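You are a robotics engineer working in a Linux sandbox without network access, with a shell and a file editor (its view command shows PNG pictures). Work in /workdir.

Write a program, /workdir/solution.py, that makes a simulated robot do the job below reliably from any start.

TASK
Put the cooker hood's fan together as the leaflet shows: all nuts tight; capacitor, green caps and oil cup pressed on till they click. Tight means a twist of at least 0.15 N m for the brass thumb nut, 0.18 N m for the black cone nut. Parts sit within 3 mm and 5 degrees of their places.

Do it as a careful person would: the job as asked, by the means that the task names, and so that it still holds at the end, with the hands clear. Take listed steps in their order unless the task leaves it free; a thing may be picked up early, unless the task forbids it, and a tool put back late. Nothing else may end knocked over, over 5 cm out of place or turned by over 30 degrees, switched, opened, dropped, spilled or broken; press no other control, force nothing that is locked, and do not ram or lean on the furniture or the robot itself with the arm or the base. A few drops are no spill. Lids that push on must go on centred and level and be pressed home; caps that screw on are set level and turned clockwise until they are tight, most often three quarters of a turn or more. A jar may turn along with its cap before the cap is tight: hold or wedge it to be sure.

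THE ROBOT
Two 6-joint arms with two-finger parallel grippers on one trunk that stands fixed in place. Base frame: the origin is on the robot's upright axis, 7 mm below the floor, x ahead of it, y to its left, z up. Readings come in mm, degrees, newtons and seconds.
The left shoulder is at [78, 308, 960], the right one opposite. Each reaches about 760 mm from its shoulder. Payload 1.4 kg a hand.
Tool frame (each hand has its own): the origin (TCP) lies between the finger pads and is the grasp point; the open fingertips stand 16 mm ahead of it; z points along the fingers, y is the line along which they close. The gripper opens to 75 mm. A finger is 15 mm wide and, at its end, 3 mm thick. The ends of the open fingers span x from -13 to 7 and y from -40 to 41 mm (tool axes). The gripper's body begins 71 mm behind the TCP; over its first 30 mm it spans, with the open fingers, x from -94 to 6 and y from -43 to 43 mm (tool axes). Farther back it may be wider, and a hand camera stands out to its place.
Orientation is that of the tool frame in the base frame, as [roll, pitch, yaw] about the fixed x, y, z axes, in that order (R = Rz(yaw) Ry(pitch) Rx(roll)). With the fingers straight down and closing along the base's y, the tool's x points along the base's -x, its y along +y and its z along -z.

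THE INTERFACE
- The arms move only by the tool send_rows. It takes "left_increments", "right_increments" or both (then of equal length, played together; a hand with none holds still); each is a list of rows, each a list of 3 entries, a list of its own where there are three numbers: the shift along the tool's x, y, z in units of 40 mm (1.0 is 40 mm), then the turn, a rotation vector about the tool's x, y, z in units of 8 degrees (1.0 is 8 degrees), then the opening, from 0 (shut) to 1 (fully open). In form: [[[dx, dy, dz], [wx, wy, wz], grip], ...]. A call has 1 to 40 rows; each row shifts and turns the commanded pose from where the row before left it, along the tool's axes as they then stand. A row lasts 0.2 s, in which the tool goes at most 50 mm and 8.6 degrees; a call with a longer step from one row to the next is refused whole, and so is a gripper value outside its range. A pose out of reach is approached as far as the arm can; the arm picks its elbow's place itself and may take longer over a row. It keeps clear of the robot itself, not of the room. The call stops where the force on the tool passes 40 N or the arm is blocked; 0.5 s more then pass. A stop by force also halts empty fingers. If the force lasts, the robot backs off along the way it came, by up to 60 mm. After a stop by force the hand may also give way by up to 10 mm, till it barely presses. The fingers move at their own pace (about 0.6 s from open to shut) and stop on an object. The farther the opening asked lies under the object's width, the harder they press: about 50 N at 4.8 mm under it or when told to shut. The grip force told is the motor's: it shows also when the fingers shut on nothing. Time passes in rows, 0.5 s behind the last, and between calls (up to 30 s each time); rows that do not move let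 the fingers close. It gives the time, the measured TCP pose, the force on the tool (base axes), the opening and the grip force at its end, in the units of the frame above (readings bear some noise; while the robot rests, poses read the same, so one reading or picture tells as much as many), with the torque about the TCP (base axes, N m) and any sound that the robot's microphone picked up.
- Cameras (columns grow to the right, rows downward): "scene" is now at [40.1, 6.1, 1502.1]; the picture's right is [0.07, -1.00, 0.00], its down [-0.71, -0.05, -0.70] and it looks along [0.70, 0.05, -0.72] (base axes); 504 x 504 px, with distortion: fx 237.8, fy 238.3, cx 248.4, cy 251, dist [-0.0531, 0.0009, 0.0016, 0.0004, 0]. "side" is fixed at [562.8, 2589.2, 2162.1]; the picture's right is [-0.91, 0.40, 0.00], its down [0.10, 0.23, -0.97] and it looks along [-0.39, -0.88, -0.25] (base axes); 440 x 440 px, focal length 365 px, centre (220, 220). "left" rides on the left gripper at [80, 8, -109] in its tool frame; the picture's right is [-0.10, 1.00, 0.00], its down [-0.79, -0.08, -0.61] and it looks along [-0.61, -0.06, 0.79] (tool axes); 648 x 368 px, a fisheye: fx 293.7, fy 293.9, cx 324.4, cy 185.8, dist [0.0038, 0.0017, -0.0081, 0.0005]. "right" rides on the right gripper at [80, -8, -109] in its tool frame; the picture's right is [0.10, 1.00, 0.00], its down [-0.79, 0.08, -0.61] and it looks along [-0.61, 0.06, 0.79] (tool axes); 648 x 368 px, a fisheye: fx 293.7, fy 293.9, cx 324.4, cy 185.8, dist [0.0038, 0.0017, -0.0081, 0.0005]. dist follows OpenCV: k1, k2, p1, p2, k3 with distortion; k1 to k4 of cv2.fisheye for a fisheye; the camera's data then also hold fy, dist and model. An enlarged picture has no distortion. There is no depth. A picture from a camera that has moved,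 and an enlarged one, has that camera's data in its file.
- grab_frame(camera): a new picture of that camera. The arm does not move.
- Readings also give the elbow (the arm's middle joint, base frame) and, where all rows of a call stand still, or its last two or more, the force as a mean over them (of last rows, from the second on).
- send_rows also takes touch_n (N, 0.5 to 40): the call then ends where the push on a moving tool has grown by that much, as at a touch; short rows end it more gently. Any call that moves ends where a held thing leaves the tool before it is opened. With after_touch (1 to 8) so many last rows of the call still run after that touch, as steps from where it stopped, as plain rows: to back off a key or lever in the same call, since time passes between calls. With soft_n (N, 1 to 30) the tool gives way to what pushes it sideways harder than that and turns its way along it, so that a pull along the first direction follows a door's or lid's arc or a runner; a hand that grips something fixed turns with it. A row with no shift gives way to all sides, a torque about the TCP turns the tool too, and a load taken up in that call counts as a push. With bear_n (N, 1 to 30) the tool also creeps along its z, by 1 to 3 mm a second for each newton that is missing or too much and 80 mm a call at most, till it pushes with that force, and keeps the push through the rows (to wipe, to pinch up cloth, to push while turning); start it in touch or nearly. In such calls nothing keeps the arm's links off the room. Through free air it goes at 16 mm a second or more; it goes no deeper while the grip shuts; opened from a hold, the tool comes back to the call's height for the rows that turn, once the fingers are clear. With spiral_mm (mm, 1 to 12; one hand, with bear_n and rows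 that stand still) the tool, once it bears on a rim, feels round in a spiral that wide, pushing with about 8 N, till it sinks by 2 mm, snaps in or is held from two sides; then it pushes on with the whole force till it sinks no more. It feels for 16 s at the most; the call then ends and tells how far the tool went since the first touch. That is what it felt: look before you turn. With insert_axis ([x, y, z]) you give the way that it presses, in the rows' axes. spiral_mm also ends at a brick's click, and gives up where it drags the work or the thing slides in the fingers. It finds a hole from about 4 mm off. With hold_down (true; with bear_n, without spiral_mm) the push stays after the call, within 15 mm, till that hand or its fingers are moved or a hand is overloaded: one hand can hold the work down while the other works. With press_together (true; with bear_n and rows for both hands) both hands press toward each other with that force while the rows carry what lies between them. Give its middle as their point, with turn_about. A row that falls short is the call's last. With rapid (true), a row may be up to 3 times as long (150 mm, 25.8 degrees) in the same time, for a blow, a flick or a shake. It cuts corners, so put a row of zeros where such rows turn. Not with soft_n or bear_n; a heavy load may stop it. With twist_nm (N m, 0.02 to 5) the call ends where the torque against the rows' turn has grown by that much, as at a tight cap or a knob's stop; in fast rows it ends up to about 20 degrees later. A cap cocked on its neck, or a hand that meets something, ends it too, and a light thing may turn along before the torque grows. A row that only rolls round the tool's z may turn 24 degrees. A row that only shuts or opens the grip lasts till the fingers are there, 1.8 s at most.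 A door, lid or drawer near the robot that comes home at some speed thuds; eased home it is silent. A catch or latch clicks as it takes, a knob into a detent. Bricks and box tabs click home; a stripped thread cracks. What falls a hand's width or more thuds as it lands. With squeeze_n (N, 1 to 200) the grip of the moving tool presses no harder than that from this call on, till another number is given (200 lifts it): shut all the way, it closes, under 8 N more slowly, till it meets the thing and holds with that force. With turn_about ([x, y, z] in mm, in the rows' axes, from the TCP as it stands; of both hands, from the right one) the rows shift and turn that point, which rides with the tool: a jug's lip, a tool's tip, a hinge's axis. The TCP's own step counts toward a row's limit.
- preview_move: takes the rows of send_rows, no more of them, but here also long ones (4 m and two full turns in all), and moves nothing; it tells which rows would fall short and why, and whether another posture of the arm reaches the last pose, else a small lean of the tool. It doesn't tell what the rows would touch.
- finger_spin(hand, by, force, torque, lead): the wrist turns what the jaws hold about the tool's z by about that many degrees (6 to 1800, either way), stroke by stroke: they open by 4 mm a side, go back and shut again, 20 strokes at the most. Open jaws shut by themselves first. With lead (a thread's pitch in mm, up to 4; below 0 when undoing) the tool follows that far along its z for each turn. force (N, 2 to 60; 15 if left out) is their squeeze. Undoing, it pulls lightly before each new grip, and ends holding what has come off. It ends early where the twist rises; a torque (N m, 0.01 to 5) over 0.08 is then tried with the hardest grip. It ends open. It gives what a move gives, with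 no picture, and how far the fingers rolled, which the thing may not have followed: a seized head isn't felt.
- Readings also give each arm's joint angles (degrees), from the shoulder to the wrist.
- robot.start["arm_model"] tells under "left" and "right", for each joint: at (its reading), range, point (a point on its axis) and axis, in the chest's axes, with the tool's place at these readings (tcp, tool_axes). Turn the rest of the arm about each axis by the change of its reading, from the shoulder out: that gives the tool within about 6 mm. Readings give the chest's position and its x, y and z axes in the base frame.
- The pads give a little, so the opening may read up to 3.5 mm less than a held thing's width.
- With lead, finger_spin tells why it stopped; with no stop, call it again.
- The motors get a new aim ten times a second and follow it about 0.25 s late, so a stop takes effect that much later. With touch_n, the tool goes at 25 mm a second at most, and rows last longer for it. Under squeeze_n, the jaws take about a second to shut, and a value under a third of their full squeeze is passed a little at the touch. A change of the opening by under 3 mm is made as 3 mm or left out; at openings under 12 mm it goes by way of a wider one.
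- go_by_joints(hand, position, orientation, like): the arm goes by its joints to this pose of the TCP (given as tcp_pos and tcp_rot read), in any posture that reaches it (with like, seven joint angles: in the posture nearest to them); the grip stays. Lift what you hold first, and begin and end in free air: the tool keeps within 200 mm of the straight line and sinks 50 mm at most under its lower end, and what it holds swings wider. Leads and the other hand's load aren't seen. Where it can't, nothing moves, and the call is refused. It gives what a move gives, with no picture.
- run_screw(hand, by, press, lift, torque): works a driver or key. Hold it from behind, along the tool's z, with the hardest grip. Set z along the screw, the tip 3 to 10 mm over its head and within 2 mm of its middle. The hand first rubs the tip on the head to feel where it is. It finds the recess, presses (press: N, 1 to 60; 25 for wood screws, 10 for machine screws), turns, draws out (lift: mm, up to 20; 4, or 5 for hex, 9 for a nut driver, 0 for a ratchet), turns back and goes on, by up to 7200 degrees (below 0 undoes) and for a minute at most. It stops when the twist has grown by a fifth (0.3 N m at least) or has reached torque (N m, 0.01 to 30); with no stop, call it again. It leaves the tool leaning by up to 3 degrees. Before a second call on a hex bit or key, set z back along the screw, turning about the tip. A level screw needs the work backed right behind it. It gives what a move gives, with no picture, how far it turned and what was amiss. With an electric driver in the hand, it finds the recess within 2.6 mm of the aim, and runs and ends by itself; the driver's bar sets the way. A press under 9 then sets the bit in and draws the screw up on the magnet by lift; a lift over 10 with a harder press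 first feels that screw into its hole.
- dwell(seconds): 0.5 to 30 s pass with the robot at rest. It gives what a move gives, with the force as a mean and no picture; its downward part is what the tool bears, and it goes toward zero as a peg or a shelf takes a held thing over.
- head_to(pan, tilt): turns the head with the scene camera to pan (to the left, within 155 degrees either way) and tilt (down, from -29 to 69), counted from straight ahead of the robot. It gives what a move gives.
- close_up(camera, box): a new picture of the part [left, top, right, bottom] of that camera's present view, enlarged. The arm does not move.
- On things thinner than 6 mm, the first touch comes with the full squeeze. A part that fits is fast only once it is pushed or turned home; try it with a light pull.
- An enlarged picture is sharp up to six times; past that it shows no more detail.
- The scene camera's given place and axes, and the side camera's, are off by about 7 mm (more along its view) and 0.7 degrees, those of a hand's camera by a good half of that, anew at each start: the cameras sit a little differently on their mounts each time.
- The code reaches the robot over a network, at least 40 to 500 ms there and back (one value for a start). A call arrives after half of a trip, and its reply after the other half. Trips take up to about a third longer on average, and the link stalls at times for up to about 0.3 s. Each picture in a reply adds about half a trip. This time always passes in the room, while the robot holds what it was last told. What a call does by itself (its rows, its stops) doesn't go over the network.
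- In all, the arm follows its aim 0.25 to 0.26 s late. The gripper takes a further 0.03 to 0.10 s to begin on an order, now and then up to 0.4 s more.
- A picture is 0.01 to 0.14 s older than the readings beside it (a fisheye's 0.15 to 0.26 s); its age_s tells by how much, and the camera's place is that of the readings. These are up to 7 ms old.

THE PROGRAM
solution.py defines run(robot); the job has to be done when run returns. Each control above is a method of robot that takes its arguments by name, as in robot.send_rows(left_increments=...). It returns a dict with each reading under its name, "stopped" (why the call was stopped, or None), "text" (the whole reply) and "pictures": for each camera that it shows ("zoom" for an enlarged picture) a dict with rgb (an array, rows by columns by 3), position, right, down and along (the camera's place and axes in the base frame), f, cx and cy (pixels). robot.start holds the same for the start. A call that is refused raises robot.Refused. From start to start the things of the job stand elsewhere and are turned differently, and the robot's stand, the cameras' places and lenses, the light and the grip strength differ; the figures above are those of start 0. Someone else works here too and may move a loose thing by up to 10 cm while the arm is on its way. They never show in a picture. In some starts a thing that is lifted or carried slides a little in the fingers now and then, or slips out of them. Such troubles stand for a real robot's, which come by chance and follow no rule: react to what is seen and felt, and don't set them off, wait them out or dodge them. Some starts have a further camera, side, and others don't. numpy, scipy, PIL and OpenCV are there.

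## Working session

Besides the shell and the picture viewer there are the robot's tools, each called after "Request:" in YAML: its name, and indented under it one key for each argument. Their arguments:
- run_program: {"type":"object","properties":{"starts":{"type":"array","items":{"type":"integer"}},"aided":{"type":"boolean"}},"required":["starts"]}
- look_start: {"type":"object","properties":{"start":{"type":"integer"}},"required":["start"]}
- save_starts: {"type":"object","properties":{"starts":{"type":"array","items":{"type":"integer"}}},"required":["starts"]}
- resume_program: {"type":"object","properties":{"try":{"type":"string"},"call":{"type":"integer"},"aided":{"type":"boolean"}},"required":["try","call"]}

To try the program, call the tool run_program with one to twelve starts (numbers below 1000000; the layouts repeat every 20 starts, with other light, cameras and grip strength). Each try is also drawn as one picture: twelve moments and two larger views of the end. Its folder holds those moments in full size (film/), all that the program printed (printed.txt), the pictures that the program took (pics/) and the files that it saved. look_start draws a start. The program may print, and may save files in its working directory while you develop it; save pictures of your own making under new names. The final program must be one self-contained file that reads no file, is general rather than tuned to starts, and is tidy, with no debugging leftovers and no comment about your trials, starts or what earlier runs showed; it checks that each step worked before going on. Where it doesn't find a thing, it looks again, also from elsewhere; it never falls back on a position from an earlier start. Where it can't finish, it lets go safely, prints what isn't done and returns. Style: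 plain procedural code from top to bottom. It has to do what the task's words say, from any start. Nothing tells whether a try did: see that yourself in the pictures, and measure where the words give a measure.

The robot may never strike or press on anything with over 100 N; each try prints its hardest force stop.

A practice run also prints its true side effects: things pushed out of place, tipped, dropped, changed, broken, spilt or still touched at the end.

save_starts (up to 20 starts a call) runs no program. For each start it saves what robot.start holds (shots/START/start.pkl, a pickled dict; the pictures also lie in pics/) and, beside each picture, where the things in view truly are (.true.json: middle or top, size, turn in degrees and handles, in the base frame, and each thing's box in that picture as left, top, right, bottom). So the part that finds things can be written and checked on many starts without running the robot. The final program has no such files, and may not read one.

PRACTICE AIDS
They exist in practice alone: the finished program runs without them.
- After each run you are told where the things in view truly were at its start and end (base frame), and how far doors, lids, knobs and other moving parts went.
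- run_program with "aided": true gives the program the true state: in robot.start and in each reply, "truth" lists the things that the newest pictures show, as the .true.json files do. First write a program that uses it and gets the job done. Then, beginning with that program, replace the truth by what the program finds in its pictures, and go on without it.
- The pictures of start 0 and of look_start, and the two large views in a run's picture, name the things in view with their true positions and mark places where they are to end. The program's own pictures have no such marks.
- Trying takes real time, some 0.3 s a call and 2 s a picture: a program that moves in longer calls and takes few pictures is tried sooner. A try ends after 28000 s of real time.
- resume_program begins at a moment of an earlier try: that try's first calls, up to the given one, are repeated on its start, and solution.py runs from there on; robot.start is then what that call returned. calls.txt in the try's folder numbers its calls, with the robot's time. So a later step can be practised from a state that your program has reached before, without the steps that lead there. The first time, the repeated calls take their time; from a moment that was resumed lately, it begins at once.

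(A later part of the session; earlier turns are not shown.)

```bash
cd /workdir; cat src/m4_paths.py src/m5_vision.py
```

```text
# ------------------------------------------------------------ keeping clear

# The gripper's body, its motor and wrist, the camera's stalk and the camera.
HAND_BOXES = np.array([[(-96, -45, -103), (8, 45, -66)], [(-79, -35, -215), (-9, 35, -101)],
                       [(-12, -15, -128), (80, 15, -112)],
                       [(78, -23, -139), (98, 23, -100)], [(69, -23, -129), (107, 23, -109)]], float)
FINGER_DEPTHS = np.array([0, 3, 8, 14, 27.6, 56, 66, 73, 87])           # back from the tip
FINGER_THICKNESS = np.array([2.3, 3, 3.9, 4.9, 7.3, 19.4, 23.6, 27, 27])
FINGER_BACK = np.array([-6.3, -8.4, -11.8, -16, -25.3, -45, -59, -93, -93])
FINGER_TIP = 16.0
HOME = np.array([-25.0, -15, 100, 75, 90, 0])


def box_corners(box):
    return np.array(list(itertools.product(*zip(*box))))


BODY_CORNERS = np.vstack([box_corners(box) for box in HAND_BOXES])
FINGER_CORNERS = np.array([(x, y, FINGER_TIP - depth)
                           for depth, thickness, back in zip(FINGER_DEPTHS, FINGER_THICKNESS, FINGER_BACK)
                           for x in (7, 0, back) for y in (0, thickness)])


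def finger_corners(width, side):
    return (FINGER_CORNERS + (0, width / 2, 0)) * (1, side, 1)


def gap_to_hand(points, width):
    """Least distance from the hand to points given in the tool's frame."""
    points = points[(np.abs(points - (5, 0, -100)) < (130, 95, 145)).all(axis=1)]
    if not len(points):
        return 25.0
    x, out, depth = points[:, 0], np.abs(points[:, 1]) - width / 2, FINGER_TIP - points[:, 2]
    fingers = np.max([-depth, x - 7, (np.interp(depth, FINGER_DEPTHS, FINGER_BACK) - x) * 0.82, -out,
                      out - np.interp(depth, FINGER_DEPTHS, FINGER_THICKNESS), depth - 87], axis=0)
    boxes = np.maximum(HAND_BOXES[:, :1] - points, points - HAND_BOXES[:, 1:]).max(axis=2)
    return min(fingers.min(), boxes.min())


def slabs():
    """The low things that lie on the table, each as its pose and its far top corner."""
    return WORLD['mats'] + [(WORLD['plate']['pose'], PLATE_SLAB)]


def gap_to_ground(points):
    """Least distance to table, mats and plate; from above, 2 mm closer counts as the same."""
    gap = points[:, 2].min() - WORLD['table'] + 2
    for frame, corner in slabs():
        local = apply(invert(frame), points)
        beside = (np.abs(local[:, :2]) - corner[:2]).max(axis=1)
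        gap = min(gap, np.maximum(beside, local[:, 2] - corner[2] + 2).min())
    return gap


def pose_of(thing):
    """A fitted part rides with the plate."""
    return WORLD['plate']['pose'] @ thing['seat'] if 'seat' in thing else thing['pose']


def middle_of(thing):
    return apply(pose_of(thing), SHAPES[thing['kind']]['centre'])


def things(*but):
    """All known things that no hand holds."""
    left_out = [id(thing) for thing in but] + [id(arm['part']) for arm in ARM.values()]
    return [thing for thing in [WORLD['plate']] + WORLD['parts'] if id(thing) not in left_out]


def obstacles(*but, near=None):
    skins = [apply(pose_of(thing), SHAPES[thing['kind']]['skin']) for thing in things(*but)]
    points = np.vstack(skins + [WORLD['walls']])
    return points if near is None else points[np.linalg.norm(points - near, axis=1) < 230]


def clearance(tool, width, points, load=None):
    """Least distance of the hand, and of its load (shape and hold), from everything."""
    local = apply(invert(tool), points)
    corners = np.vstack([BODY_CORNERS, finger_corners(width, 1), finger_corners(width, -1)])
    gap = min(gap_to_hand(local, width), gap_to_ground(apply(tool, corners)))
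    if load:
        shape, hold = load
        x, y, z = apply(invert(hold), local).T
        around = np.max([np.hypot(x, y) - shape['girth'], -z, z - shape['height']], axis=0)
        gap = min(gap, around.min(initial=99), gap_to_ground(apply(tool @ hold, shape['skin'][::5])))
    return gap


def load_of(hand):
    part = ARM[hand]['part']
    return part and (SHAPES[part['kind']], ARM[hand]['hold'])


def stepping_stones(hand, q):
    """Postures above and nearer than q, through which a path may go."""
    tool = tool_at(hand, q)
    outward = rot_z(-SIDE[hand] * q[0])
    stones = [np.r_[q[0], -5, 85, 60, 90, q[5] / 2], np.r_[q[0], HOME[1:]]]
    for rise, back in ((30, 0), (70, 0), (120, 0), (50, 60), (130, 60), (200, 40), (200, 130)):
        for pitch in (0, 8, 16, 28, 45):
            leaning = turned_about(tool, tool[:3, 3], rotation_of(-pitch * outward[:, 1]))
            stone = joints_for(hand, shifted(leaning, rise * UP - back * outward[:, 0]), 2)
            if stone is not None:
                stones.append(stone)
                break
    return stones


def find_path(hand, goal, margin):
    """The shortest clear way over stepping stones, as joint-space corners, or None."""
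    arm = ARM[hand]
    points, load, width = obstacles(), load_of(hand), max(arm['width'], arm['opening'])
    nodes = [arm['q'], goal] + stepping_stones(hand, arm['q']) + stepping_stones(hand, goal)
    frames = [tool_at(hand, q) for q in nodes]
    ends = [(frame[:3, 3], clearance(frame, width, points, load) - 1) for frame in frames[:2]]

    def span(i, j):
        step = difference(frames[i], frames[j])
        return length(step[:3]) + 2 * length(step[3:])

    def is_clear(i, j):
        for q in np.linspace(nodes[i], nodes[j], 2 + int(span(i, j) / 14))[1:]:
            tool = tool_at(hand, q)
            needed = min([margin] + [gap + 0.2 * length(tool[:3, 3] - end) for end, gap in ends])
            if clearance(tool, width, points, load) < needed:
                return False
        return True

    queue, reached = [(0.0, 0.0, [0])], set()
    while queue:
        _, cost, route = heapq.heappop(queue)
        here = route[-1]
        if here in reached or (here and not is_clear(route[-2], here)):
            continue
        if here == 1:
            return [nodes[i] for i in route]
        reached.add(here)
        for there in set(range(len(nodes))) - reached:
            total = cost + span(here, there) + 20
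            heapq.heappush(queue, (total + span(there, 1), total, route + [there]))
    return None


def travel(hand, goal):
    """Takes an arm to these joint angles, clear of all known things and of the other arm."""
    if goal is not HOME and np.abs(ARM[OTHER[hand]]['q'] - HOME).max() > 10:
        travel(OTHER[hand], HOME)
    corners = find_path(hand, goal, 22) or find_path(hand, goal, 8)
    if not corners: note('NO PATH', hand, ARM[hand]['q'], goal)  #DEV
    return bool(corners) and follow(hand, paced(hand, corners, 40))


def park():
    for hand in SIDE:
        if np.abs(ARM[hand]['q'] - HOME).max() > 10:
            travel(hand, HOME)
# ------------------------------------------------------------------- seeing

FISHEYE_FOCAL, FISHEYE_CENTRE, FISHEYE_SIZE = 293.8, np.array([324.0, 185.0]), np.array([648, 368])


def camera_now(hand):
    return tool_now(hand) @ camera_mount(hand, ARM[hand]['calibration'])


def take_view(hand, centre, half):
    """An enlarged picture of a square of the hand camera's frame."""
    half = min(max(half, 54), 184)
    centre = np.clip(centre, half, FISHEYE_SIZE - half)
    box = [int(round(edge)) for edge in np.r_[centre - half, centre + half]]
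    picture = WORLD['robot'].close_up(camera=hand, box=box)['pictures']['zoom']
    DEV['calls'] += 1  #DEV
    axes = np.array([picture['right'], picture['down'], picture['along']]).T
    q = inverse(hand, pose(axes, picture['position']) @ invert(CAMERA_MOUNT[hand]))
    if q is not None:
        store_joints(hand, q)
    view = {'rgb': picture['rgb'], 'focal': picture['f'], 'centre': np.array([picture['cx'], picture['cy']]) - 0.5,
            'hand': hand, 'q': ARM[hand]['q'], 'camera': camera_now(hand)}
    view['free'] = free_pixels(view, tool_now(hand), ARM[hand]['width'])
    DEV['n'] += 1; view['n'] = DEV['n']; view['width'] = ARM[hand]['width']; view['tool'] = tool_now(hand)  #DEV
    pickle.dump({k: (v if k != 'rgb' else cv2.imencode('.jpg', v, [1, 96, cv2.IMWRITE_JPEG_SAMPLING_FACTOR, cv2.IMWRITE_JPEG_SAMPLING_FACTOR_444])[1]) for k, v in view.items() if k != 'free'}, open('view%03d.pkl' % DEV['n'], 'wb'))  #DEV
    return view


def photograph(hand, point, radius):
    """An enlarged picture of a ball in space."""
    seen = apply(invert(camera_now(hand)), point)
    centre = FISHEYE_CENTRE + FISHEYE_FOCAL * math.atan2(length(seen[:2]), seen[2]) * unit(seen[:2])
    return take_view(hand, centre, FISHEYE_FOCAL * math.atan(radius / length(seen)))


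def project(view, points):
    seen = apply(invert(view['camera']), points)
    return seen[..., :2] / np.maximum(seen[..., 2:], 1) * view['focal'] + view['centre']


def back_project(view, pixel, height):
    ray = view['camera'][:3, :3] @ np.r_[(pixel - view['centre']) / view['focal'], 1]
    return view['camera'][:3, 3] + ray * (height - view['camera'][2, 3]) / min(ray[2], -0.05)


def free_pixels(view, tool, width):
    """Marks what the hand's own fingers and body leave uncovered."""
    free = np.zeros(view['rgb'].shape[:2], np.uint8)
    free[2:-2, 2:-2] = 1
    border = int(view['focal'] * (0.012 if WORLD['mats'] else 0.04))
    pieces = [finger_corners(width, side)[rows] for side in (1, -1) for rows in (slice(30), slice(24, 42), slice(36, 54))]
    for corners in pieces + [box_corners(HAND_BOXES[0])]:
        hull = cv2.convexHull(project(view, apply(tool, corners)).astype(np.int32))
        cv2.fillConvexPoly(free, hull, 0)
        cv2.polylines(free, [hull], True, 0, 2 * border + 1)
    return free


def is_free(view, pixels):
    cells = np.clip(np.round(pixels).astype(int), 0, np.array(view['free'].shape[::-1]) - 1)
    return view['free'][cells[..., 1], cells[..., 0]] > 0


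# Each colour's log red/green, log blue/green and log brightness, and how much each may vary.
COLOURS = {'wood': ((0.26, -0.27, 4.85), (0.05, 0.06, 0.6)), 'yellow': ((0.13, -0.51, 5.03), (0.05, 0.09, 0.5)),
           'orange': ((0.39, -0.38, 4.97), (0.05, 0.06, 0.4)), 'grey': ((0.02, -0.04, 4.95), (0.08, 0.08, 0.7)),
           'black': ((0.0, 0.01, 4.35), (0.08, 0.08, 0.35)), 'white': ((0.04, -0.07, 5.35), (0.07, 0.07, 0.25)),
           'red': ((0.81, -0.12, 4.55), (0.15, 0.1, 0.6)), 'green': ((-0.6, -0.5, 4.65), (0.2, 0.2, 0.6)),
           'blue': ((-0.35, 0.4, 4.65), (0.2, 0.2, 0.6)), 'brass': ((0.26, -0.82, 4.45), (0.08, 0.14, 0.4)),
           'brown': ((0.44, -0.58, 4.6), (0.08, 0.1, 0.3)), 'slate': ((-0.01, 0.0, 4.4), (0.1, 0.15, 0.35))}


def colours(view):
    """The picture at half size in log colours, balanced on the table and the mats."""
    if 'colours' not in view:
        logs = np.log(cv2.resize(view['rgb'], None, fx=0.5, fy=0.5, interpolation=cv2.INTER_AREA) + np.float32(8))
        image = cv2.transform(logs, np.array([[1, -1, 0], [0, -1, 1], [1 / 3] * 3]))
        sample = image[::4, ::4][view['free'][::8, ::8] > 0]
        ground = np.array([COLOURS[name][0] for name in ('wood', 'yellow', 'orange', 'grey')])
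        casts = np.array(list(itertools.product(np.arange(-0.09, 0.1, 0.03), repeat=2)))
        misses = np.linalg.norm((sample[::5, None] - ground)[None, ..., :2] - casts[:, None, None], axis=3).min(axis=2)
        cast = casts[(np.minimum(misses, 0.06).mean(axis=1) + 0.1 * np.hypot(*casts.T)).argmin()]
        offsets = sample[:, None] - ground[:3]
        near = offsets[np.linalg.norm(offsets[..., :2] - cast, axis=2) < 0.05]
        view['colours'] = image - np.float32(np.median(near, axis=0) if len(near) > 150 else np.r_[cast, 0])
        view['cast'] = cast  #DEV
    return view['colours']


def likeness(view, colour):
    """How much each free pixel of the half-size picture is of this colour."""
    middle, sigma = np.float32(COLOURS[colour])
    misses = cv2.transform(np.square((colours(view) - middle) / sigma), np.ones((1, 3)))
    return np.exp(-0.5 * misses) * view['free'][::2, ::2]


def gradients(view):
    if 'gradients' not in view:
        image = 20 * np.sqrt(cv2.GaussianBlur(view['rgb'].astype(np.float32), (0, 0), 0.9) + 10)
        view['gradients'] = [cv2.Sobel(image, -1, 1, 0, scale=0.125), cv2.Sobel(image, -1, 0, 1, scale=0.125)]
    return view['gradients']


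def edge_maps(view):
    """Edge strength in each of eight directions, at a quarter of the picture's size."""
    if 'edge_maps' not in view:
        gx, gy = gradients(view)
        xx, yy, xy = [cv2.pyrDown(cv2.transform(product, np.ones((1, 3)))) for product in (gx * gx, gy * gy, gx * gy)]
        view['edge_maps'] = []
        for angle in np.arange(8) * math.pi / 8:
            c, s = math.cos(angle), math.sin(angle)
            power = xx * (c * c) + yy * (s * s) + xy * (2 * c * s)
            strength = power / (power + 8) * np.square(np.square(power / (xx + yy + 1e-6)))
            coarse = cv2.dilate(strength, np.ones((3, 3), np.uint8))[::2, ::2]
            view['edge_maps'].append(cv2.GaussianBlur(coarse, (0, 0), 0.7))
    return view['edge_maps']


def hidden_by(shape, frame, points, eye):
    """Which points this solid hides from the eye."""
    back = np.linalg.inv(frame)
    points, eye = apply(back, points), apply(back, eye)
    far = np.linalg.norm(eye - points, axis=1, keepdims=True)
    rays = (eye - points) / far
    near = np.linalg.norm(np.cross(shape['centre'] - points, rays), axis=1) < shape['size']
    p, d, far = points[near], rays[near], far[near]
    level = shape['cones'][:, 3] == shape['cones'][:, 5]
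    with np.errstate(all='ignore'):
        x, y, r0, z0, r1, _ = shape['cones'][level].T
        t = (z0 - p[:, 2:]) / d[:, 2:]
        r = np.hypot(p[:, :1] + t * d[:, :1] - x, p[:, 1:2] + t * d[:, 1:2] - y)
        hit = ((t > 0.6) & (t < far) & ((r - r0) * (r - r1) < 0)).any(axis=1)
        x, y, r0, z0, r1, z1 = shape['cones'][~level].T
        slope = (r1 - r0) / (z1 - z0)
        x, y, r = p[:, :1] - x, p[:, 1:2] - y, r0 + slope * (p[:, 2:] - z0) - 0.02
        a = d[:, :1] ** 2 + d[:, 1:2] ** 2 - (slope * d[:, 2:]) ** 2
        b = x * d[:, :1] + y * d[:, 1:2] - r * slope * d[:, 2:]
        root = np.sqrt(b * b - a * (x * x + y * y - r * r))
        for t in ((root - b) / a, (-root - b) / a):
            z = p[:, 2:] + t * d[:, 2:]
            hit |= ((t > 0.6) & (t < far) & ((z - z0) * (z - z1) < 0)).any(axis=1)
        for low, high, turn in shape['blocks']:
            t0, t1 = (low + 0.02 - p @ turn) / (d @ turn), (high - 0.02 - p @ turn) / (d @ turn)
            enter, leave = np.minimum(t0, t1).max(axis=1), np.maximum(t0, t1).min(axis=1)
            hit |= (leave > enter) & (leave > 0.6) & (enter < far[:, 0])
    near[near] = hit
    return near


def edges_of(shape, frame, eye):
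    """Points and tangents of a solid's creases and of its silhouette from the eye."""
    eye = apply(np.linalg.inv(frame), eye)
    x, y, radius, z, slope, rise = shape['walls'].T
    cosine = (radius + slope * (eye[2] - z)) / (np.hypot(eye[0] - x, eye[1] - y) + 1e-6)
    points, tangents = [shape['creases']], [shape['tangents']]
    for side in (1, -1):
        angle = np.arctan2(eye[1] - y, eye[0] - x) + side * np.arccos(np.clip(cosine, -1, 1))
        c, s, real = np.cos(angle), np.sin(angle), np.abs(cosine) < 1
        points.append(np.c_[x + radius * c, y + radius * s, z][real])
        tangents.append(np.c_[slope * c * rise, slope * s * rise, rise][real])
    return apply(frame, np.vstack(points)), np.vstack(tangents) @ frame[:3, :3].T


def outline(view, model, frame, blockers=()):
    """The visible edges of a model (shapes with their poses in it): points, pixels, normals, lengths."""
    eye = view['camera'][:3, 3]
    solids = [(shape, frame @ seat) for shape, seat in model]
    points, tangents = map(np.vstack, zip(*[edges_of(shape, at, eye) for shape, at in solids]))
    shown = np.flatnonzero(is_free(view, project(view, points)))
    for shape, at in list(blockers) + solids[::-1]:
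        shown = shown[~hidden_by(shape, at, points[shown], eye)]
    points, pixels = points[shown], project(view, points[shown])
    along = project(view, points + 0.01 * tangents[shown]) - pixels
    lengths = np.linalg.norm(along, axis=1) + 1e-9
    return points, pixels, along[:, ::-1] * (1, -1) / lengths[:, None], 100 * lengths


def edges_across(view, pixels, normals, reach):
    """Offsets and strengths of the picture's edges along each normal."""
    steps = np.arange(-reach - 1, reach + 2)
    where = (pixels[:, None] + steps[:, None] * normals[:, None]).astype(np.float32)
    gx, gy = [cv2.remap(gradient, where, None, cv2.INTER_LINEAR) for gradient in gradients(view)]
    power = np.square(gx * normals[:, None, :1] + gy * normals[:, None, 1:]).sum(axis=2)
    strength = power / (power + 4) * (power / ((gx * gx + gy * gy).sum(axis=2) + 1e-6)) ** 4
    size = np.sqrt(power)
    a, b, c = size[:, :-2], size[:, 1:-1], size[:, 2:]
    offsets = steps[1:-1] + np.clip(0.5 * (a - c) / np.minimum(a - 2 * b + c, -1e-6), -0.5, 0.5)
    return offsets, np.where((b >= a) & (b > c), strength[:, 1:-1], 0)


def pixel_rates(view, points):
    """How each point's pixel moves with the point."""
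    axes = view['camera'][:3, :3].T
    seen = apply(invert(view['camera']), points)[..., None]
    return (axes[:2] - seen[..., :2, :] / seen[..., 2:, :] * axes[2]) * view['focal'] / seen[..., 2:, :]


def align(view, model, frame, doubt, blockers=()):
    """Slides the model's outline over the picture to where it matches best."""
    points, pixels, normals, lengths = outline(view, model, frame, blockers)
    if len(points) < 10:
        return frame, 0.0
    rates = pixel_rates(view, points.mean(axis=0))
    scatter = rates @ doubt[:3, :3] @ rates.T + 4 * np.eye(2)
    reach = min(45, 1 + int(0.6 * math.sqrt(scatter.diagonal().max())))
    maps = [np.pad(strength, reach + 1) for strength in edge_maps(view)]
    votes = np.zeros((2 * reach + 1, 2 * reach + 1), np.float32)
    bins = np.round(np.arctan2(normals[:, 1], normals[:, 0]) * 8 / math.pi).astype(int) % 8
    for (x, y), direction in zip((np.round(pixels / 4).astype(int) + 1).tolist(), bins.tolist()):
        votes += maps[direction][y:y + 2 * reach + 1, x:x + 2 * reach + 1]
    shifts = 4.0 * (np.indices(votes.shape)[::-1].reshape(2, -1).T - reach)
    scores = votes.ravel() / len(points) - 0.008 * (shifts @ np.linalg.inv(scatter) * shifts).sum(axis=1)
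    best = shifts[scores.argmax()]
    return shifted(frame, doubt[:3, :3] @ rates.T @ np.linalg.solve(scatter, best)), scores.max()


def fit(view, model, expected, doubt, blockers=(), start=None, widths=(4, 2.5, 1.5, 1.0)):
    """Fits a model's pose to the picture's edges, given the expected pose and its covariance.

    The result's score is the share of the model's edges that the picture shows.
    """
    frame = align(view, model, expected, doubt, blockers)[0] if start is None else start
    middle = pose(np.eye(3), model[0][0]['centre'])
    trust = np.linalg.inv(doubt)
    for width in widths:
        points, pixels, normals, lengths = outline(view, model, frame, blockers)
        if len(points) < 10:
            return {'pose': expected, 'doubt': doubt, 'score': 0.0, 'support': 0.0}
        local = apply(invert(frame), points)
        offsets, strengths = edges_across(view, pixels, normals, int(3 * width) + 1)
        lengths = np.minimum(lengths, 15)
        for _ in range(4):
            points, pivot = apply(frame, local), (frame @ middle)[:3, 3]
            misses = offsets - ((project(view, points) - pixels) * normals).sum(axis=1, keepdims=True)
            odds = strengths * np.exp(-0.5 * np.square(misses / width))
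            total = odds.sum(axis=1)
            weights = total / (total + 0.25) * lengths / max(15, lengths.sum() / 80) / width
            slopes = np.einsum('ni,nij->nj', normals, pixel_rates(view, points))
            slopes = np.c_[slopes, np.radians(np.cross(points - pivot, slopes))]
            firmness = slopes.T @ (slopes * weights[:, None]) + trust
            pull = slopes.T @ (weights * (odds * misses).sum(axis=1) / (total + 1e-9))
            step = np.linalg.solve(firmness, pull + trust @ difference(expected @ middle, frame @ middle))
            frame = shifted(turned_about(frame, pivot, rotation_of(step[3:])), step[:3])
    found = (strengths * np.exp(-0.5 * np.square(misses / 1.5))).max(axis=1)
    return {'pose': frame, 'doubt': np.linalg.inv(firmness), 'score': found @ lengths / lengths.sum(),
            'support': (found - 0.25) @ lengths}


def model_of(kind):
    return [(SHAPES[kind], np.eye(4))]


def blockers_for(hand, *but):
    """The solids that may stand between this hand's camera and what it looks at."""
    solids = [(SHAPES[thing['kind']], pose_of(thing)) for thing in things(*but)]
    load = load_of(hand)
    return solids + ([(load[0], tool_now(hand) @ load[1])] if load else [])


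def viewpoints(hand, point, nearest, farthest, count, askew=10):
    """Random postures from which the hand's camera has a point in its open field."""
    random = WORLD['random']
    back = invert(camera_mount(hand, ARM[hand]['calibration']))
    bearing = heading(point - shoulder(hand))
    found = []
    for _ in range(60 * count):
        gaze = (rot_z(bearing + random.uniform(-60, 60)) @ rot_y(180 - random.uniform(12, 62))
                @ rot_z(90 + random.uniform(-2, 2) * askew))
        axes = gaze @ rot_x(-random.uniform(4, 20)) @ rot_y(random.uniform(-askew, askew))
        q = joints_for(hand, pose(axes, point - gaze[:, 2] * random.uniform(nearest, farthest)) @ back, 3)
        if q is not None:
            found.append(q)
        if len(found) == count:
            break
    return found
def show(view, label, *items):  #DEV
    image = view['rgb'][..., ::-1].copy()  #DEV
    for model, frame, *rest in items:  #DEV
        for u in outline(view, model, frame, *rest)[1]: cv2.circle(image, tuple(np.round(u * 8).astype(int)), 10, (255, 0, 255), -1, cv2.LINE_AA, 3)  #DEV
    image = image[::-1, ::-1].copy()  #DEV
    for colour, thick in (((0, 0, 0), 6), ((255, 255, 255), 2)): cv2.putText(image, '%d %s' % (view['n'], label), (8, 634), 0, 1.1, colour, thick)  #DEV
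    if DEV['save']: cv2.imwrite('v%03d.jpg' % view['n'], image)  #DEV
    return image  #DEV
```

```bash
cd /workdir; cat src/m6_calibrate.py src/m7_find.py
```

```text
# -------------------------------------------- finding the plate, calibrating

GRID_STEP = 2.0
GRID = np.stack(np.meshgrid(np.arange(80, 900, GRID_STEP), np.arange(-760, 900, GRID_STEP), indexing='ij'), axis=-1)


def from_above(view, image, height):
    """An image that lies over this view, laid out on the grid at a height."""
    scale = len(image) / len(view['rgb'])
    lens = np.diag([view['focal'] * scale, view['focal'] * scale, 1])
    lens[:2, 2] = (view['centre'] + 0.5) * scale - 0.5
    plane = np.array([[0, GRID_STEP, GRID[0, 0, 0]], [GRID_STEP, 0, GRID[0, 0, 1]], [0, 0, height], [0, 0, 1]])
    warp = lens @ invert(view['camera'])[:3] @ plane
    rows, columns = GRID.shape[:2]
    ahead = np.arange(rows)[:, None] * warp[2, 1] > -warp[2, 2] - np.arange(columns) * warp[2, 0]
    return ahead * cv2.warpPerspective(image.astype(np.float32), warp, (columns, rows),
                                       flags=cv2.INTER_LINEAR | cv2.WARP_INVERSE_MAP)


def disc(radius):
    return cv2.getStructuringElement(cv2.MORPH_ELLIPSE, (2 * radius + 1, 2 * radius + 1))


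def spot_plate(view):
    """Tries the plate's shape on each grey square of the picture."""
    eye = view['camera'][:3, 3]
    height = shoulder(view['hand'])[2] - 210
    grey = (from_above(view, likeness(view, 'grey'), height) > 0.25).astype(np.uint8)
    grey = cv2.morphologyEx(cv2.morphologyEx(grey, cv2.MORPH_CLOSE, disc(3)), cv2.MORPH_OPEN, disc(10))
    model, doubt, guesses = model_of('plate'), spread(15, 15, 15, 5, 5, 5), []
    for contour in cv2.findContours(grey, cv2.RETR_EXTERNAL, cv2.CHAIN_APPROX_SIMPLE)[0]:
        (column, row), sides, angle = cv2.minAreaRect(contour)
        if not 150 < GRID_STEP * min(sides) <= GRID_STEP * max(sides) < 330:
            continue
        middle = np.r_[GRID[0, 0] + GRID_STEP * np.array([row, column]), height]
        for yaw, skew, scale in itertools.product((0, 90, 180, 270), (-3, 0, 3), (0.9, 0.95, 1, 1.05, 1.1)):
            guess = pose(rot_z(yaw + skew - angle), eye + (middle - eye) * scale - PLATE_SLAB[2] * UP)
            guesses.append(align(view, model, guess, doubt))
    guesses.sort(key=lambda guess: -guess[1])
    fits = [fit(view, model, guess, doubt, start=guess, widths=(10, 7, 5, 4, 3, 2, 1.4, 1)) for guess, _ in guesses[:6]]
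    return max(fits, key=lambda found: found['score'], default={'score': 0.0})


def sight_plate(view, sway):
    """Fits the plate freely, from a camera whose roll is unsure by sway degrees."""
    model, expected, camera = model_of('plate'), WORLD['plate']['pose'], view['camera']
    doubt = spread(*[6 * sway] * 3, 4, 4, 4)
    guesses = [align(view, model, shifted(turned_about(expected, camera[:3, 3], rotation_of(camera[:3, 2] * roll)),
                                          camera[:3, 2] * depth), doubt)
               for roll in np.arange(1 - sway, sway, 2) for depth in np.arange(2 - sway, sway, 3) * 4]
    guesses.sort(key=lambda guess: -guess[1])
    fits = [fit(view, model, guess, spread(20, 20, 20, 5, 5, 5), start=guess, widths=(8, 5, 3.5, 2.5, 1.5, 1)[first:])
            for guess, _ in guesses[:3] for first in (0, 3)]
    return max(fits, key=lambda found: found['score'])


def adjust_calibration(sights):
    """Solves for both arms' errors and the plate's place from all sights of the plate."""
    hands = list(SIDE)
    plate, middle = WORLD['plate']['pose'], pose(np.eye(3), SHAPES['plate']['centre'])
    values = np.r_[np.ravel([ARM[hand]['calibration'] for hand in hands]), plate[:3, 3], heading(plate[:3, 0])]
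    guess = np.r_[np.ravel([CALIBRATION_GUESS] * 2), values[48:]]
    trust = np.diag(1 / np.square(np.r_[np.ravel([CALIBRATION_SIGMA] * 2), [500] * 4]))

    def miss(values, hand, q, seen):
        calibration = values[:48].reshape(2, 4, 6)[hands.index(hand)]
        camera = true_tool(hand, calibration, q) @ camera_mount(hand, calibration)
        error = difference(camera @ seen @ middle, pose(rot_z(values[51]), values[48:51]) @ middle)
        return error / (0.4, 0.4, 0.4, 0.09, 0.09, 0.09)

    for turn in range(4):
        firmness, pull = trust.copy(), trust @ (guess - values)
        for sight in sights:
            error = miss(values, *sight)
            used = np.r_[24 * hands.index(sight[0]) + np.arange(24), 48:52]
            slopes = np.zeros((6, 52))
            slopes[:, used] = np.array([miss(values + step, *sight) - error for step in 0.05 * np.eye(52)[used]]).T * 20
            weight = 1 / (1 + error @ error / 30) if turn > 1 else 1
            firmness += weight * slopes.T @ slopes
            pull -= weight * slopes.T @ error
        values = values + np.linalg.solve(firmness, pull)
    DEV['cal'] = np.array([length(miss(values, *sight)) for sight in sights]), np.sqrt(np.linalg.inv(firmness).diagonal())[[12, 13, 14, 36, 37, 38]]  #DEV
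    for hand, calibration in zip(hands, values[:48].reshape(2, 4, 6)):
        ARM[hand]['calibration'] = calibration
    WORLD['plate']['pose'] = pose(rot_z(values[51]), values[48:51])
    WORLD['table'] = values[50]


def swing_to(hand, q):
    """A move high over the table, for when nothing is known of what stands on it."""
    follow(hand, paced(hand, [ARM[hand]['q'], np.array(q, float)], 42))


def first_sight_of_plate():
    for slew, wrist, hand in itertools.product((30, 8, 52, -15), (68, 55, 82), SIDE):
        swing_to(OTHER[hand], HOME)
        swing_to(hand, [slew, -15, 100, wrist, 90, 0])
        view = take_view(hand, FISHEYE_CENTRE, 184)
        found = spot_plate(view)
        note('spot plate', hand, view['n'], found['score'])  #DEV
        if found['score'] > 0.55:
            show(view, 'first', (model_of('plate'), found['pose']))  #DEV
            WORLD['plate']['pose'] = found['pose']
            return hand, view['q'], invert(view['camera']) @ found['pose']
    raise RuntimeError('the back plate was not found')


def is_lofty(hand, q):
    """Whether the hand stays over the tallest part, short of the leaflet and away from the other hand."""
    corners = apply(tool_at(hand, q), np.vstack([BODY_CORNERS, (0, 0, FINGER_TIP)]))
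    return (corners[:, 2].min() > WORLD['table'] + 175 and corners[:, 0].max() < WORLD['plate']['pose'][0, 3] + 60
            and corners[:, 0].min() > 110 and -110 < (SIDE[hand] * corners[:, 1]).min()
            and np.abs(corners[:, 1]).max() < 540)


def calibrate():
    """Looks at the plate from many postures to learn where the hands and cameras really are."""
    sights = [first_sight_of_plate()]
    adjust_calibration(sights)
    for hand in (sights[0][0], OTHER[sights[0][0]]):
        swing_to(OTHER[hand], HOME)
        visited = []
        for _ in range(18):
            known = sum(sight[0] == hand for sight in sights)
            if known == 11:
                break
            options = viewpoints(hand, apply(WORLD['plate']['pose'], 35 * UP), 290, 520, 120, 28 if known > 1 else 5)
            options.sort(key=lambda q: -min([length((q - old) * (2, 1, 1, 1, 1.3, 0.8)) for old in visited],
                                            default=-abs(q[5]) - abs(q[4] - 90)))
            goal = next((q for q in options if q[2] > 48 and is_lofty(hand, q)
                         and tool_at(hand, (q + ARM[hand]['q']) / 2)[2, 3] > WORLD['table'] + 190), None)
            if goal is None:
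                continue
            visited.append(goal)
            swing_to(hand, goal)
            view = photograph(hand, apply(WORLD['plate']['pose'], 45 * UP), 165 if known > 1 else 210)
            found = sight_plate(view, 7 if known == 0 else 5 if known < 4 else 3)
            note('sight', hand, view['n'], found['score'], goal, difference(found['pose'], WORLD['plate']['pose']))  #DEV
            show(view, 'sight %.2f' % found['score'], (model_of('plate'), found['pose']))  #DEV
            if found['score'] > 0.5:
                sights.append((hand, view['q'], invert(view['camera']) @ found['pose']))
                adjust_calibration(sights)
        if known < 6:
            raise RuntimeError('the %s arm could not be calibrated' % hand)
    DEV['sights'] = sights  #DEV
    note('calibrated', *DEV['cal'], '\n', ARM['left']['calibration'].ravel(), '\n', ARM['right']['calibration'].ravel(), WORLD['plate']['pose'][:3, 3])  #DEV
# ------------------------------------------------------------ finding parts

# For each kind: how many there are, its colour, and the height and radius of its coloured patch.
LOOKS = {'housing': (1, 'slate', 100, 78), 'motor': (1, 'blue', 20, 26), 'impeller': (1, 'grey', 15, 62),
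         'grease guard': (1, 'grey', 14, 52), 'oil cup': (1, 'brown', 15, 23), 'capacitor': (1, 'grey', 9, 18),
         'cone nut': (1, 'black', 13, 14), 'spacer': (1, 'white', 8, 9), 'thumb nut': (3, 'brass', 11, 11),
         'rubber mount': (3, 'red', 7, 10), 'green cap': (3, 'green', 9, 8)}
BIG_KINDS = ('housing', 'motor', 'impeller', 'grease guard')
YAW_PERIOD = {'housing': 360, 'motor': 120, 'capacitor': 180}    # all other parts are round
TWO_ENDED = ('rubber mount', 'spacer')


def share_of(views, colour, *heights):
    """For each cell of the grid, the share of the views that see this colour there."""
    total, weights = 0, 1e-7
    for view in views:
        eye, image = view['camera'][:3, 3], likeness(view, colour)
        nearness = 1 / (np.square(GRID[:, :1, 0] - eye[0]) + np.square(GRID[:1, :, 1] - eye[1]) + 200 ** 2)
        total += nearness * np.min([from_above(view, image, height) for height in heights], axis=0)
        weights += nearness * from_above(view, view['free'][::2, ::2], heights[0])
    return total / weights


def span_of(values, least):
    """The range that these coordinates of a filled rectangle cover."""
    edges = np.arange(values.min() - 4, values.max() + 5)
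    counts = np.convolve(np.histogram(values, edges)[0], np.ones(3), 'same')
    full = np.flatnonzero(counts > least * np.percentile(counts, 80))
    return edges[full[0]] + 0.5, edges[full[-1]] + 0.5


def map_table(views):
    """Finds the mats, the table's near edge and the foot of the leaflet."""
    table = WORLD['table']
    cells = np.dstack([GRID, np.full(GRID.shape[:2], table)])
    wood = share_of(views, 'wood', table)
    patches = []
    for colour in ('yellow', 'orange'):
        mask = share_of(views, colour, table + MAT_HEIGHT, table + 3) > 0.15 + 0.5 * wood
        _, labels, stats, _ = cv2.connectedComponentsWithStats(cv2.morphologyEx(np.uint8(mask), cv2.MORPH_OPEN, disc(2)))
        if len(stats) < 2:
            raise RuntimeError('the %s mat was not found' % colour)
        patches.append(cells[labels == 1 + stats[1:, cv2.CC_STAT_AREA].argmax()])
    yaw = (cv2.minAreaRect(np.vstack(patches)[:, :2].astype(np.float32))[2] + 45) % 90 - 45
    bench = pose(rot_z(yaw), WORLD['plate']['pose'][:3, 3])
    spans = np.array([[span_of(values, 0.23) for values in apply(invert(bench), patch).T[:2]] for patch in patches])
    WORLD['mats'] = [(bench @ pose(np.eye(3), np.r_[span.mean(axis=1), 0]), np.r_[np.ptp(span, axis=1) / 2, MAT_HEIGHT])
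                     for span in spans]
    right, left = spans[:, 1].min(), spans[:, 1].max()
    depth, across, _ = apply(invert(bench), cells[wood > 0.35]).T
    edge = span_of(depth[(depth < 0) & (np.abs(across) < 140)], 0.4)[0]
    depth, across, _ = apply(invert(bench), cells[share_of(views, 'grey', table) > 0.35]).T
    feet = [np.percentile(np.r_[depth[(depth > 160) & (np.abs(across - y) < 20)], 330], 3) for y in (-80, 0, 80)]
    foot = np.polyfit((-80, 0, 80), feet, 1)
    ends = span_of(np.r_[across[(np.abs(depth - np.polyval(foot, across) - 35) < 20) & (np.abs(across) < 260)], 0], 0.5)
    leaflet = [(np.polyval(foot, y) + 0.2 * z, y, z) for y in np.linspace(*ends, 24) for z in range(0, 280, 15)]
    sides = [(x, y, z) for x in range(-300, 300, 20) for y in (left + 240, right - 270) for z in range(0, 100, 20)]
    WORLD.update(bench=bench, edge=edge, foot=foot, right=right, left=left, walls=apply(bench, leaflet + sides))
    note('table', yaw, spans.ravel(), WORLD['mats'][0][1], WORLD['mats'][1][1], edge, foot, np.array(ends))  #DEV


def on_bench(point, inset):
    """Whether a point lies in the working area, by this much."""
    depth, across, _ = apply(invert(WORLD['bench']), point)
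    far = np.polyval(WORLD['foot'], across) - 8 if abs(across) < 270 else WORLD['foot'][1] + 90
    return (WORLD['edge'] + inset < depth < far - inset
            and WORLD['right'] - 170 + inset < across < WORLD['left'] + 170 - inset)


def levels_near(point, radius):
    """The heights of the table, the mats or the plate within a radius of a point."""
    points = point + radius * np.vstack([circle(2, 1), np.zeros(3)])
    heights = np.zeros(len(points))
    for frame, corner in slabs():
        heights[(np.abs(apply(invert(frame), points)) < corner)[:, :2].all(axis=1)] = corner[2]
    return WORLD['table'] + np.unique(heights)


def resting_turns(kind, leaning):
    """The ways in which a part may stand or lie, and also lean if it is at a mat's edge."""
    if kind in BIG_KINDS:
        yaws = [rot_z(yaw) for yaw in range(0, YAW_PERIOD.get(kind, 1), 6)]
        return yaws + [rot_z(yaw) @ rot_x(7) @ rot_z(-yaw) for yaw in range(0, 360, 60) if leaning]
    if kind == 'capacitor':
        return [rot_z(yaw) @ rot_x(tilt) for yaw in range(0, 180, 10) for tilt in (0, 90)]
    rings = [(0, 360), (90, 22.5), (180, 360)] + [(28, 45), (152, 45)] * leaning
    return [rot_z(yaw) @ rot_x(tilt) for tilt, step in rings for yaw in np.arange(0, 360, step)
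            if tilt < 90 or kind not in TWO_ENDED or tilt + yaw / 180 < 91]


def resting_height(kind, turn):
    """How high a part's middle is over what it rests on."""
    return -((SHAPES[kind]['skin'] - SHAPES[kind]['centre']) @ turn[2]).min()


def locate(view, kind, middle, sway, blockers):
    """Finds how a part lies whose middle is within some sway mm of this point."""
    model, centre, eye = model_of(kind), SHAPES[kind]['centre'], view['camera'][:3, 3]
    size = SHAPES[kind]['size'] * view['focal'] / length(middle - eye)
    widths = [width for width in (7, 5, 3.5, 2.5, 1.7, 1.2, 1) if width < max(2, size / 12)]
    levels = levels_near(middle, SHAPES[kind]['size'] + sway)
    lean = 4 if kind in BIG_KINDS else 12
    cases = [(level, False, spread(sway, sway, 1, 0.6, 0.6, 12)) for level in levels]
    cases.append((levels[0], True, spread(sway, sway, 3, lean, lean, 12)))
    fits = []
    for level, leaning, doubt in cases:
        guesses = []
        for turn in resting_turns(kind, leaning):
            point = eye + (middle - eye) * (level + resting_height(kind, turn) - eye[2]) / (middle - eye)[2]
            guesses.append(align(view, model, pose(turn, point - turn @ centre), doubt, blockers))
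        for guess, _ in sorted(guesses, key=lambda guess: -guess[1])[:4]:
            found = fit(view, model, guess, doubt, blockers, guess, widths)
            beneath = levels_near(apply(found['pose'], centre), SHAPES[kind]['girth'] + 3 if leaning else 2)
            likely = len(beneath) > 1 if leaning else level in beneath
            fits.append((found['support'] * (0.92 if leaning else 1) * (1 if likely else 0.7), found))
    return max(fits, key=lambda item: item[0])[1]


def clear_views(views, point, radius, blockers):
    """The views that show a ball in space best, the nearest first."""
    ball = point + radius * np.vstack([np.eye(3), -np.eye(3)[:2], np.zeros(3)])

    def cost(view):
        hidden = ~is_free(view, project(view, ball))
        for shape, at in blockers:
            hidden |= hidden_by(shape, at, ball, view['camera'][:3, 3])
        return length(point - view['camera'][:3, 3]) + 150 * hidden.sum()

    return sorted([view for view in views if is_free(view, project(view, ball)).sum() > 2], key=cost)


def is_taken(point):
    """Whether a known part lies there."""
    return any(length((point - middle_of(part))[:2]) < LOOKS[part['kind']][3] + 4
               or np.hypot(*(apply(pose_of(part), SHAPES[part['kind']]['skin']) - point).T[:2]).min() < 9.5 * (part['kind'] == 'motor')
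               for part in things(WORLD['plate']))


def candidates(views, kind):
    """Places where a patch of this kind's colour and size shows, the clearest first."""
    _, colour, height, radius = LOOKS[kind]
    share = share_of(views, colour, WORLD['table'] + 6 + height).astype(np.float32)
    kernels = [disc(round(radius * scale / GRID_STEP)) for scale in (1, 1.8)]
    inner, outer = [cv2.filter2D(share, -1, kernel / kernel.sum()) for kernel in kernels]
    evidence = inner - (1.2 if colour == 'grey' else 1) * outer
    peaks = np.argwhere((evidence > 0.07) & (evidence >= cv2.dilate(evidence, np.ones((radius + 1,) * 2, np.uint8))))
    places = [(evidence[tuple(cell)], np.r_[GRID[tuple(cell)], WORLD['table'] + 6 + height]) for cell in peaks]
    places.sort(key=lambda place: -place[0])
    return [(strength, point) for strength, point in places if on_bench(point, 0) and not is_taken(point)]


def examine(views, kind, point):
    """Fits a part at a candidate's place in the best view, and scores it in the next ones too."""
    blockers = [(SHAPES[thing['kind']], pose_of(thing)) for thing in things() if thing['kind'] in BIG_KINDS]
    views = clear_views(views, point, LOOKS[kind][3], blockers)[:3]
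    if not views:
        return None, 0.0
    middle = np.r_[point[:2], WORLD['table'] + 8 + SHAPES[kind]['centre'][2]] if kind in BIG_KINDS else point
    found = locate(views[0], kind, middle, 3 + LOOKS[kind][3] / 6, blockers)
    scores = [found['score']]
    for view in views[1:]:
        found = fit(view, model_of(kind), found['pose'], found['doubt'] + spread(1.5, 1.5, 1.5, 1, 1, 1), blockers,
                    widths=(2.5, 1.5, 1))
        scores.append(found['score'])
    for view in views:
        view.pop('gradients', None)
    DEV['examined'] = views[-1], scores  #DEV
    return {'kind': kind, 'pose': found['pose']}, np.mean(scores)


def find_parts(views, kind):
    """Adds the parts of a kind that are not yet known and that these views show."""
    missing = LOOKS[kind][0] - sum(part['kind'] == kind for part in WORLD['parts'])
    if not missing:
        return
    finds = []
    for strength, point in candidates(views, kind)[:missing + 2]:
        part, score = examine(views, kind, point)
        note('candidate', kind, point.round(), strength, score, part and tilt_of(part['pose']))  #DEV
        if score > 0.42 and score + strength > 0.6:
            finds.append((score + strength, part))
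    for _, part in sorted(finds, key=lambda find: -find[0]):
        if missing and not is_taken(part['pose'][:3, 3]):
            WORLD['parts'].append(part)
            missing -= 1


def survey(hands):
    """Pictures of the table on these hands' sides, from high above."""
    plate, views = WORLD['plate']['pose'][:3, 3], []
    for hand in hands:
        park()
        ends = [-SIDE[hand] * heading(point - shoulder(hand)) for point in (plate, (400, plate[1] + SIDE[hand] * 500, 0))]
        for reach, count in (((-25, 112, 82), 3), ((10, 75, 82), 4), ((38, 44, 82), 4)):
            for slew in np.linspace(*ends, count):
                swing_to(hand, [slew, *reach, 90, 0])
                views.append(take_view(hand, (FISHEYE_CENTRE[0], 0), 150))
            ends.reverse()
    return views


def take_stock(views):
    for kind in LOOKS:
        find_parts(views, kind)


def go_and_look(hand, point, distance, *but):
    """Brings the hand's camera to a clear view of a point, from about this far."""
    points, blockers = obstacles(), blockers_for(hand, *but)
    ball = point + 12 * np.vstack([np.eye(3), -np.eye(3)[:2]])

    def cost(q):
        eye = (tool_at(hand, q) @ CAMERA_MOUNT[hand])[:3, 3]
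        hidden = sum(hidden_by(shape, at, ball, eye).sum() for shape, at in blockers)
        return length(eye - point) + 60 * hidden + 2 * abs(angle_between(eye - point, UP) - 38) + 0.3 * abs(q[5])

    options = [q for q in viewpoints(hand, point, distance, distance + 170, 40)
               if clearance(tool_at(hand, q), 75, points) > 24]
    return any(travel(hand, q) for q in sorted(options, key=cost)[:3])


def read_label(view, frame):
    """Turns a lying capacitor's frame so that its top is the end that the print lies nearer to."""
    face = np.sign(frame[2, 1])
    x, z = np.meshgrid(*[np.arange(-14.5, 14.6, 0.25)] * 2)
    pixels = project(view, apply(frame, np.dstack([x, np.full(x.shape, 9 * face), z + 17])))
    image = cv2.remap(view['rgb'].mean(axis=2), pixels.astype(np.float32), None, cv2.INTER_LINEAR)
    ink = cv2.morphologyEx(cv2.GaussianBlur(image, (0, 0), 1.5), cv2.MORPH_TOPHAT, disc(9))
    ink = ink > 0.5 * np.percentile(ink, 97)
    offset = np.array([x[ink].mean(), z[ink].mean()])
    note('label', offset, ink.mean())  #DEV
    quarter = round(math.degrees(math.atan2(*offset)) / 90)
    return frame @ turned_about(np.eye(4), SHAPES['capacitor']['centre'], rot_y(90 * quarter))


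def inspect(part):
    """Takes a close look at how a loose part lies, and tells whether it is still there."""
    kind, middle = part['kind'], middle_of(part)
    size = SHAPES[kind]['size']
    hand = min(SIDE, key=lambda hand: length(middle - shoulder(hand)))
    go_and_look(hand, middle, 150 + 1.5 * size, part)
    view, blockers = photograph(hand, middle, 1.1 * size + 22), blockers_for(hand, part)
    found = locate(view, kind, middle, 5, blockers)
    if kind == 'capacitor' and abs(found['pose'][2, 1]) > 0.7:
        frame = read_label(view, found['pose'])
        found = fit(view, model_of(kind), frame, found['doubt'] + spread(1, 1, 0.5, 1, 1, 1), blockers, frame, (7, 4, 2, 1))
    note('inspect', kind, hand, view['n'], found['score'], tilt_of(found['pose']), middle_of({'kind': kind, 'pose': found['pose']}) - middle)  #DEV
    show(view, 'inspect %.2f' % found['score'], (model_of(kind), found['pose'], blockers))  #DEV
    part['pose'], part['doubt'] = found['pose'], found['doubt']
    if found['score'] > 0.5:
        return True
    look_again(hand, part)
    return False


def look_again(hand, part):
    """Forgets where a part was, and looks for it round that place."""
    middle = middle_of(part)
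    WORLD['parts'] = [other for other in WORLD['parts'] if other is not part]
    views = []
    for offset in (-50, 0, 50):
        point = np.array([middle[0], middle[1] + offset, WORLD['table']])
        go_and_look(hand, point, 330)
        views.append(photograph(hand, point, 190))
    take_stock(views)
```

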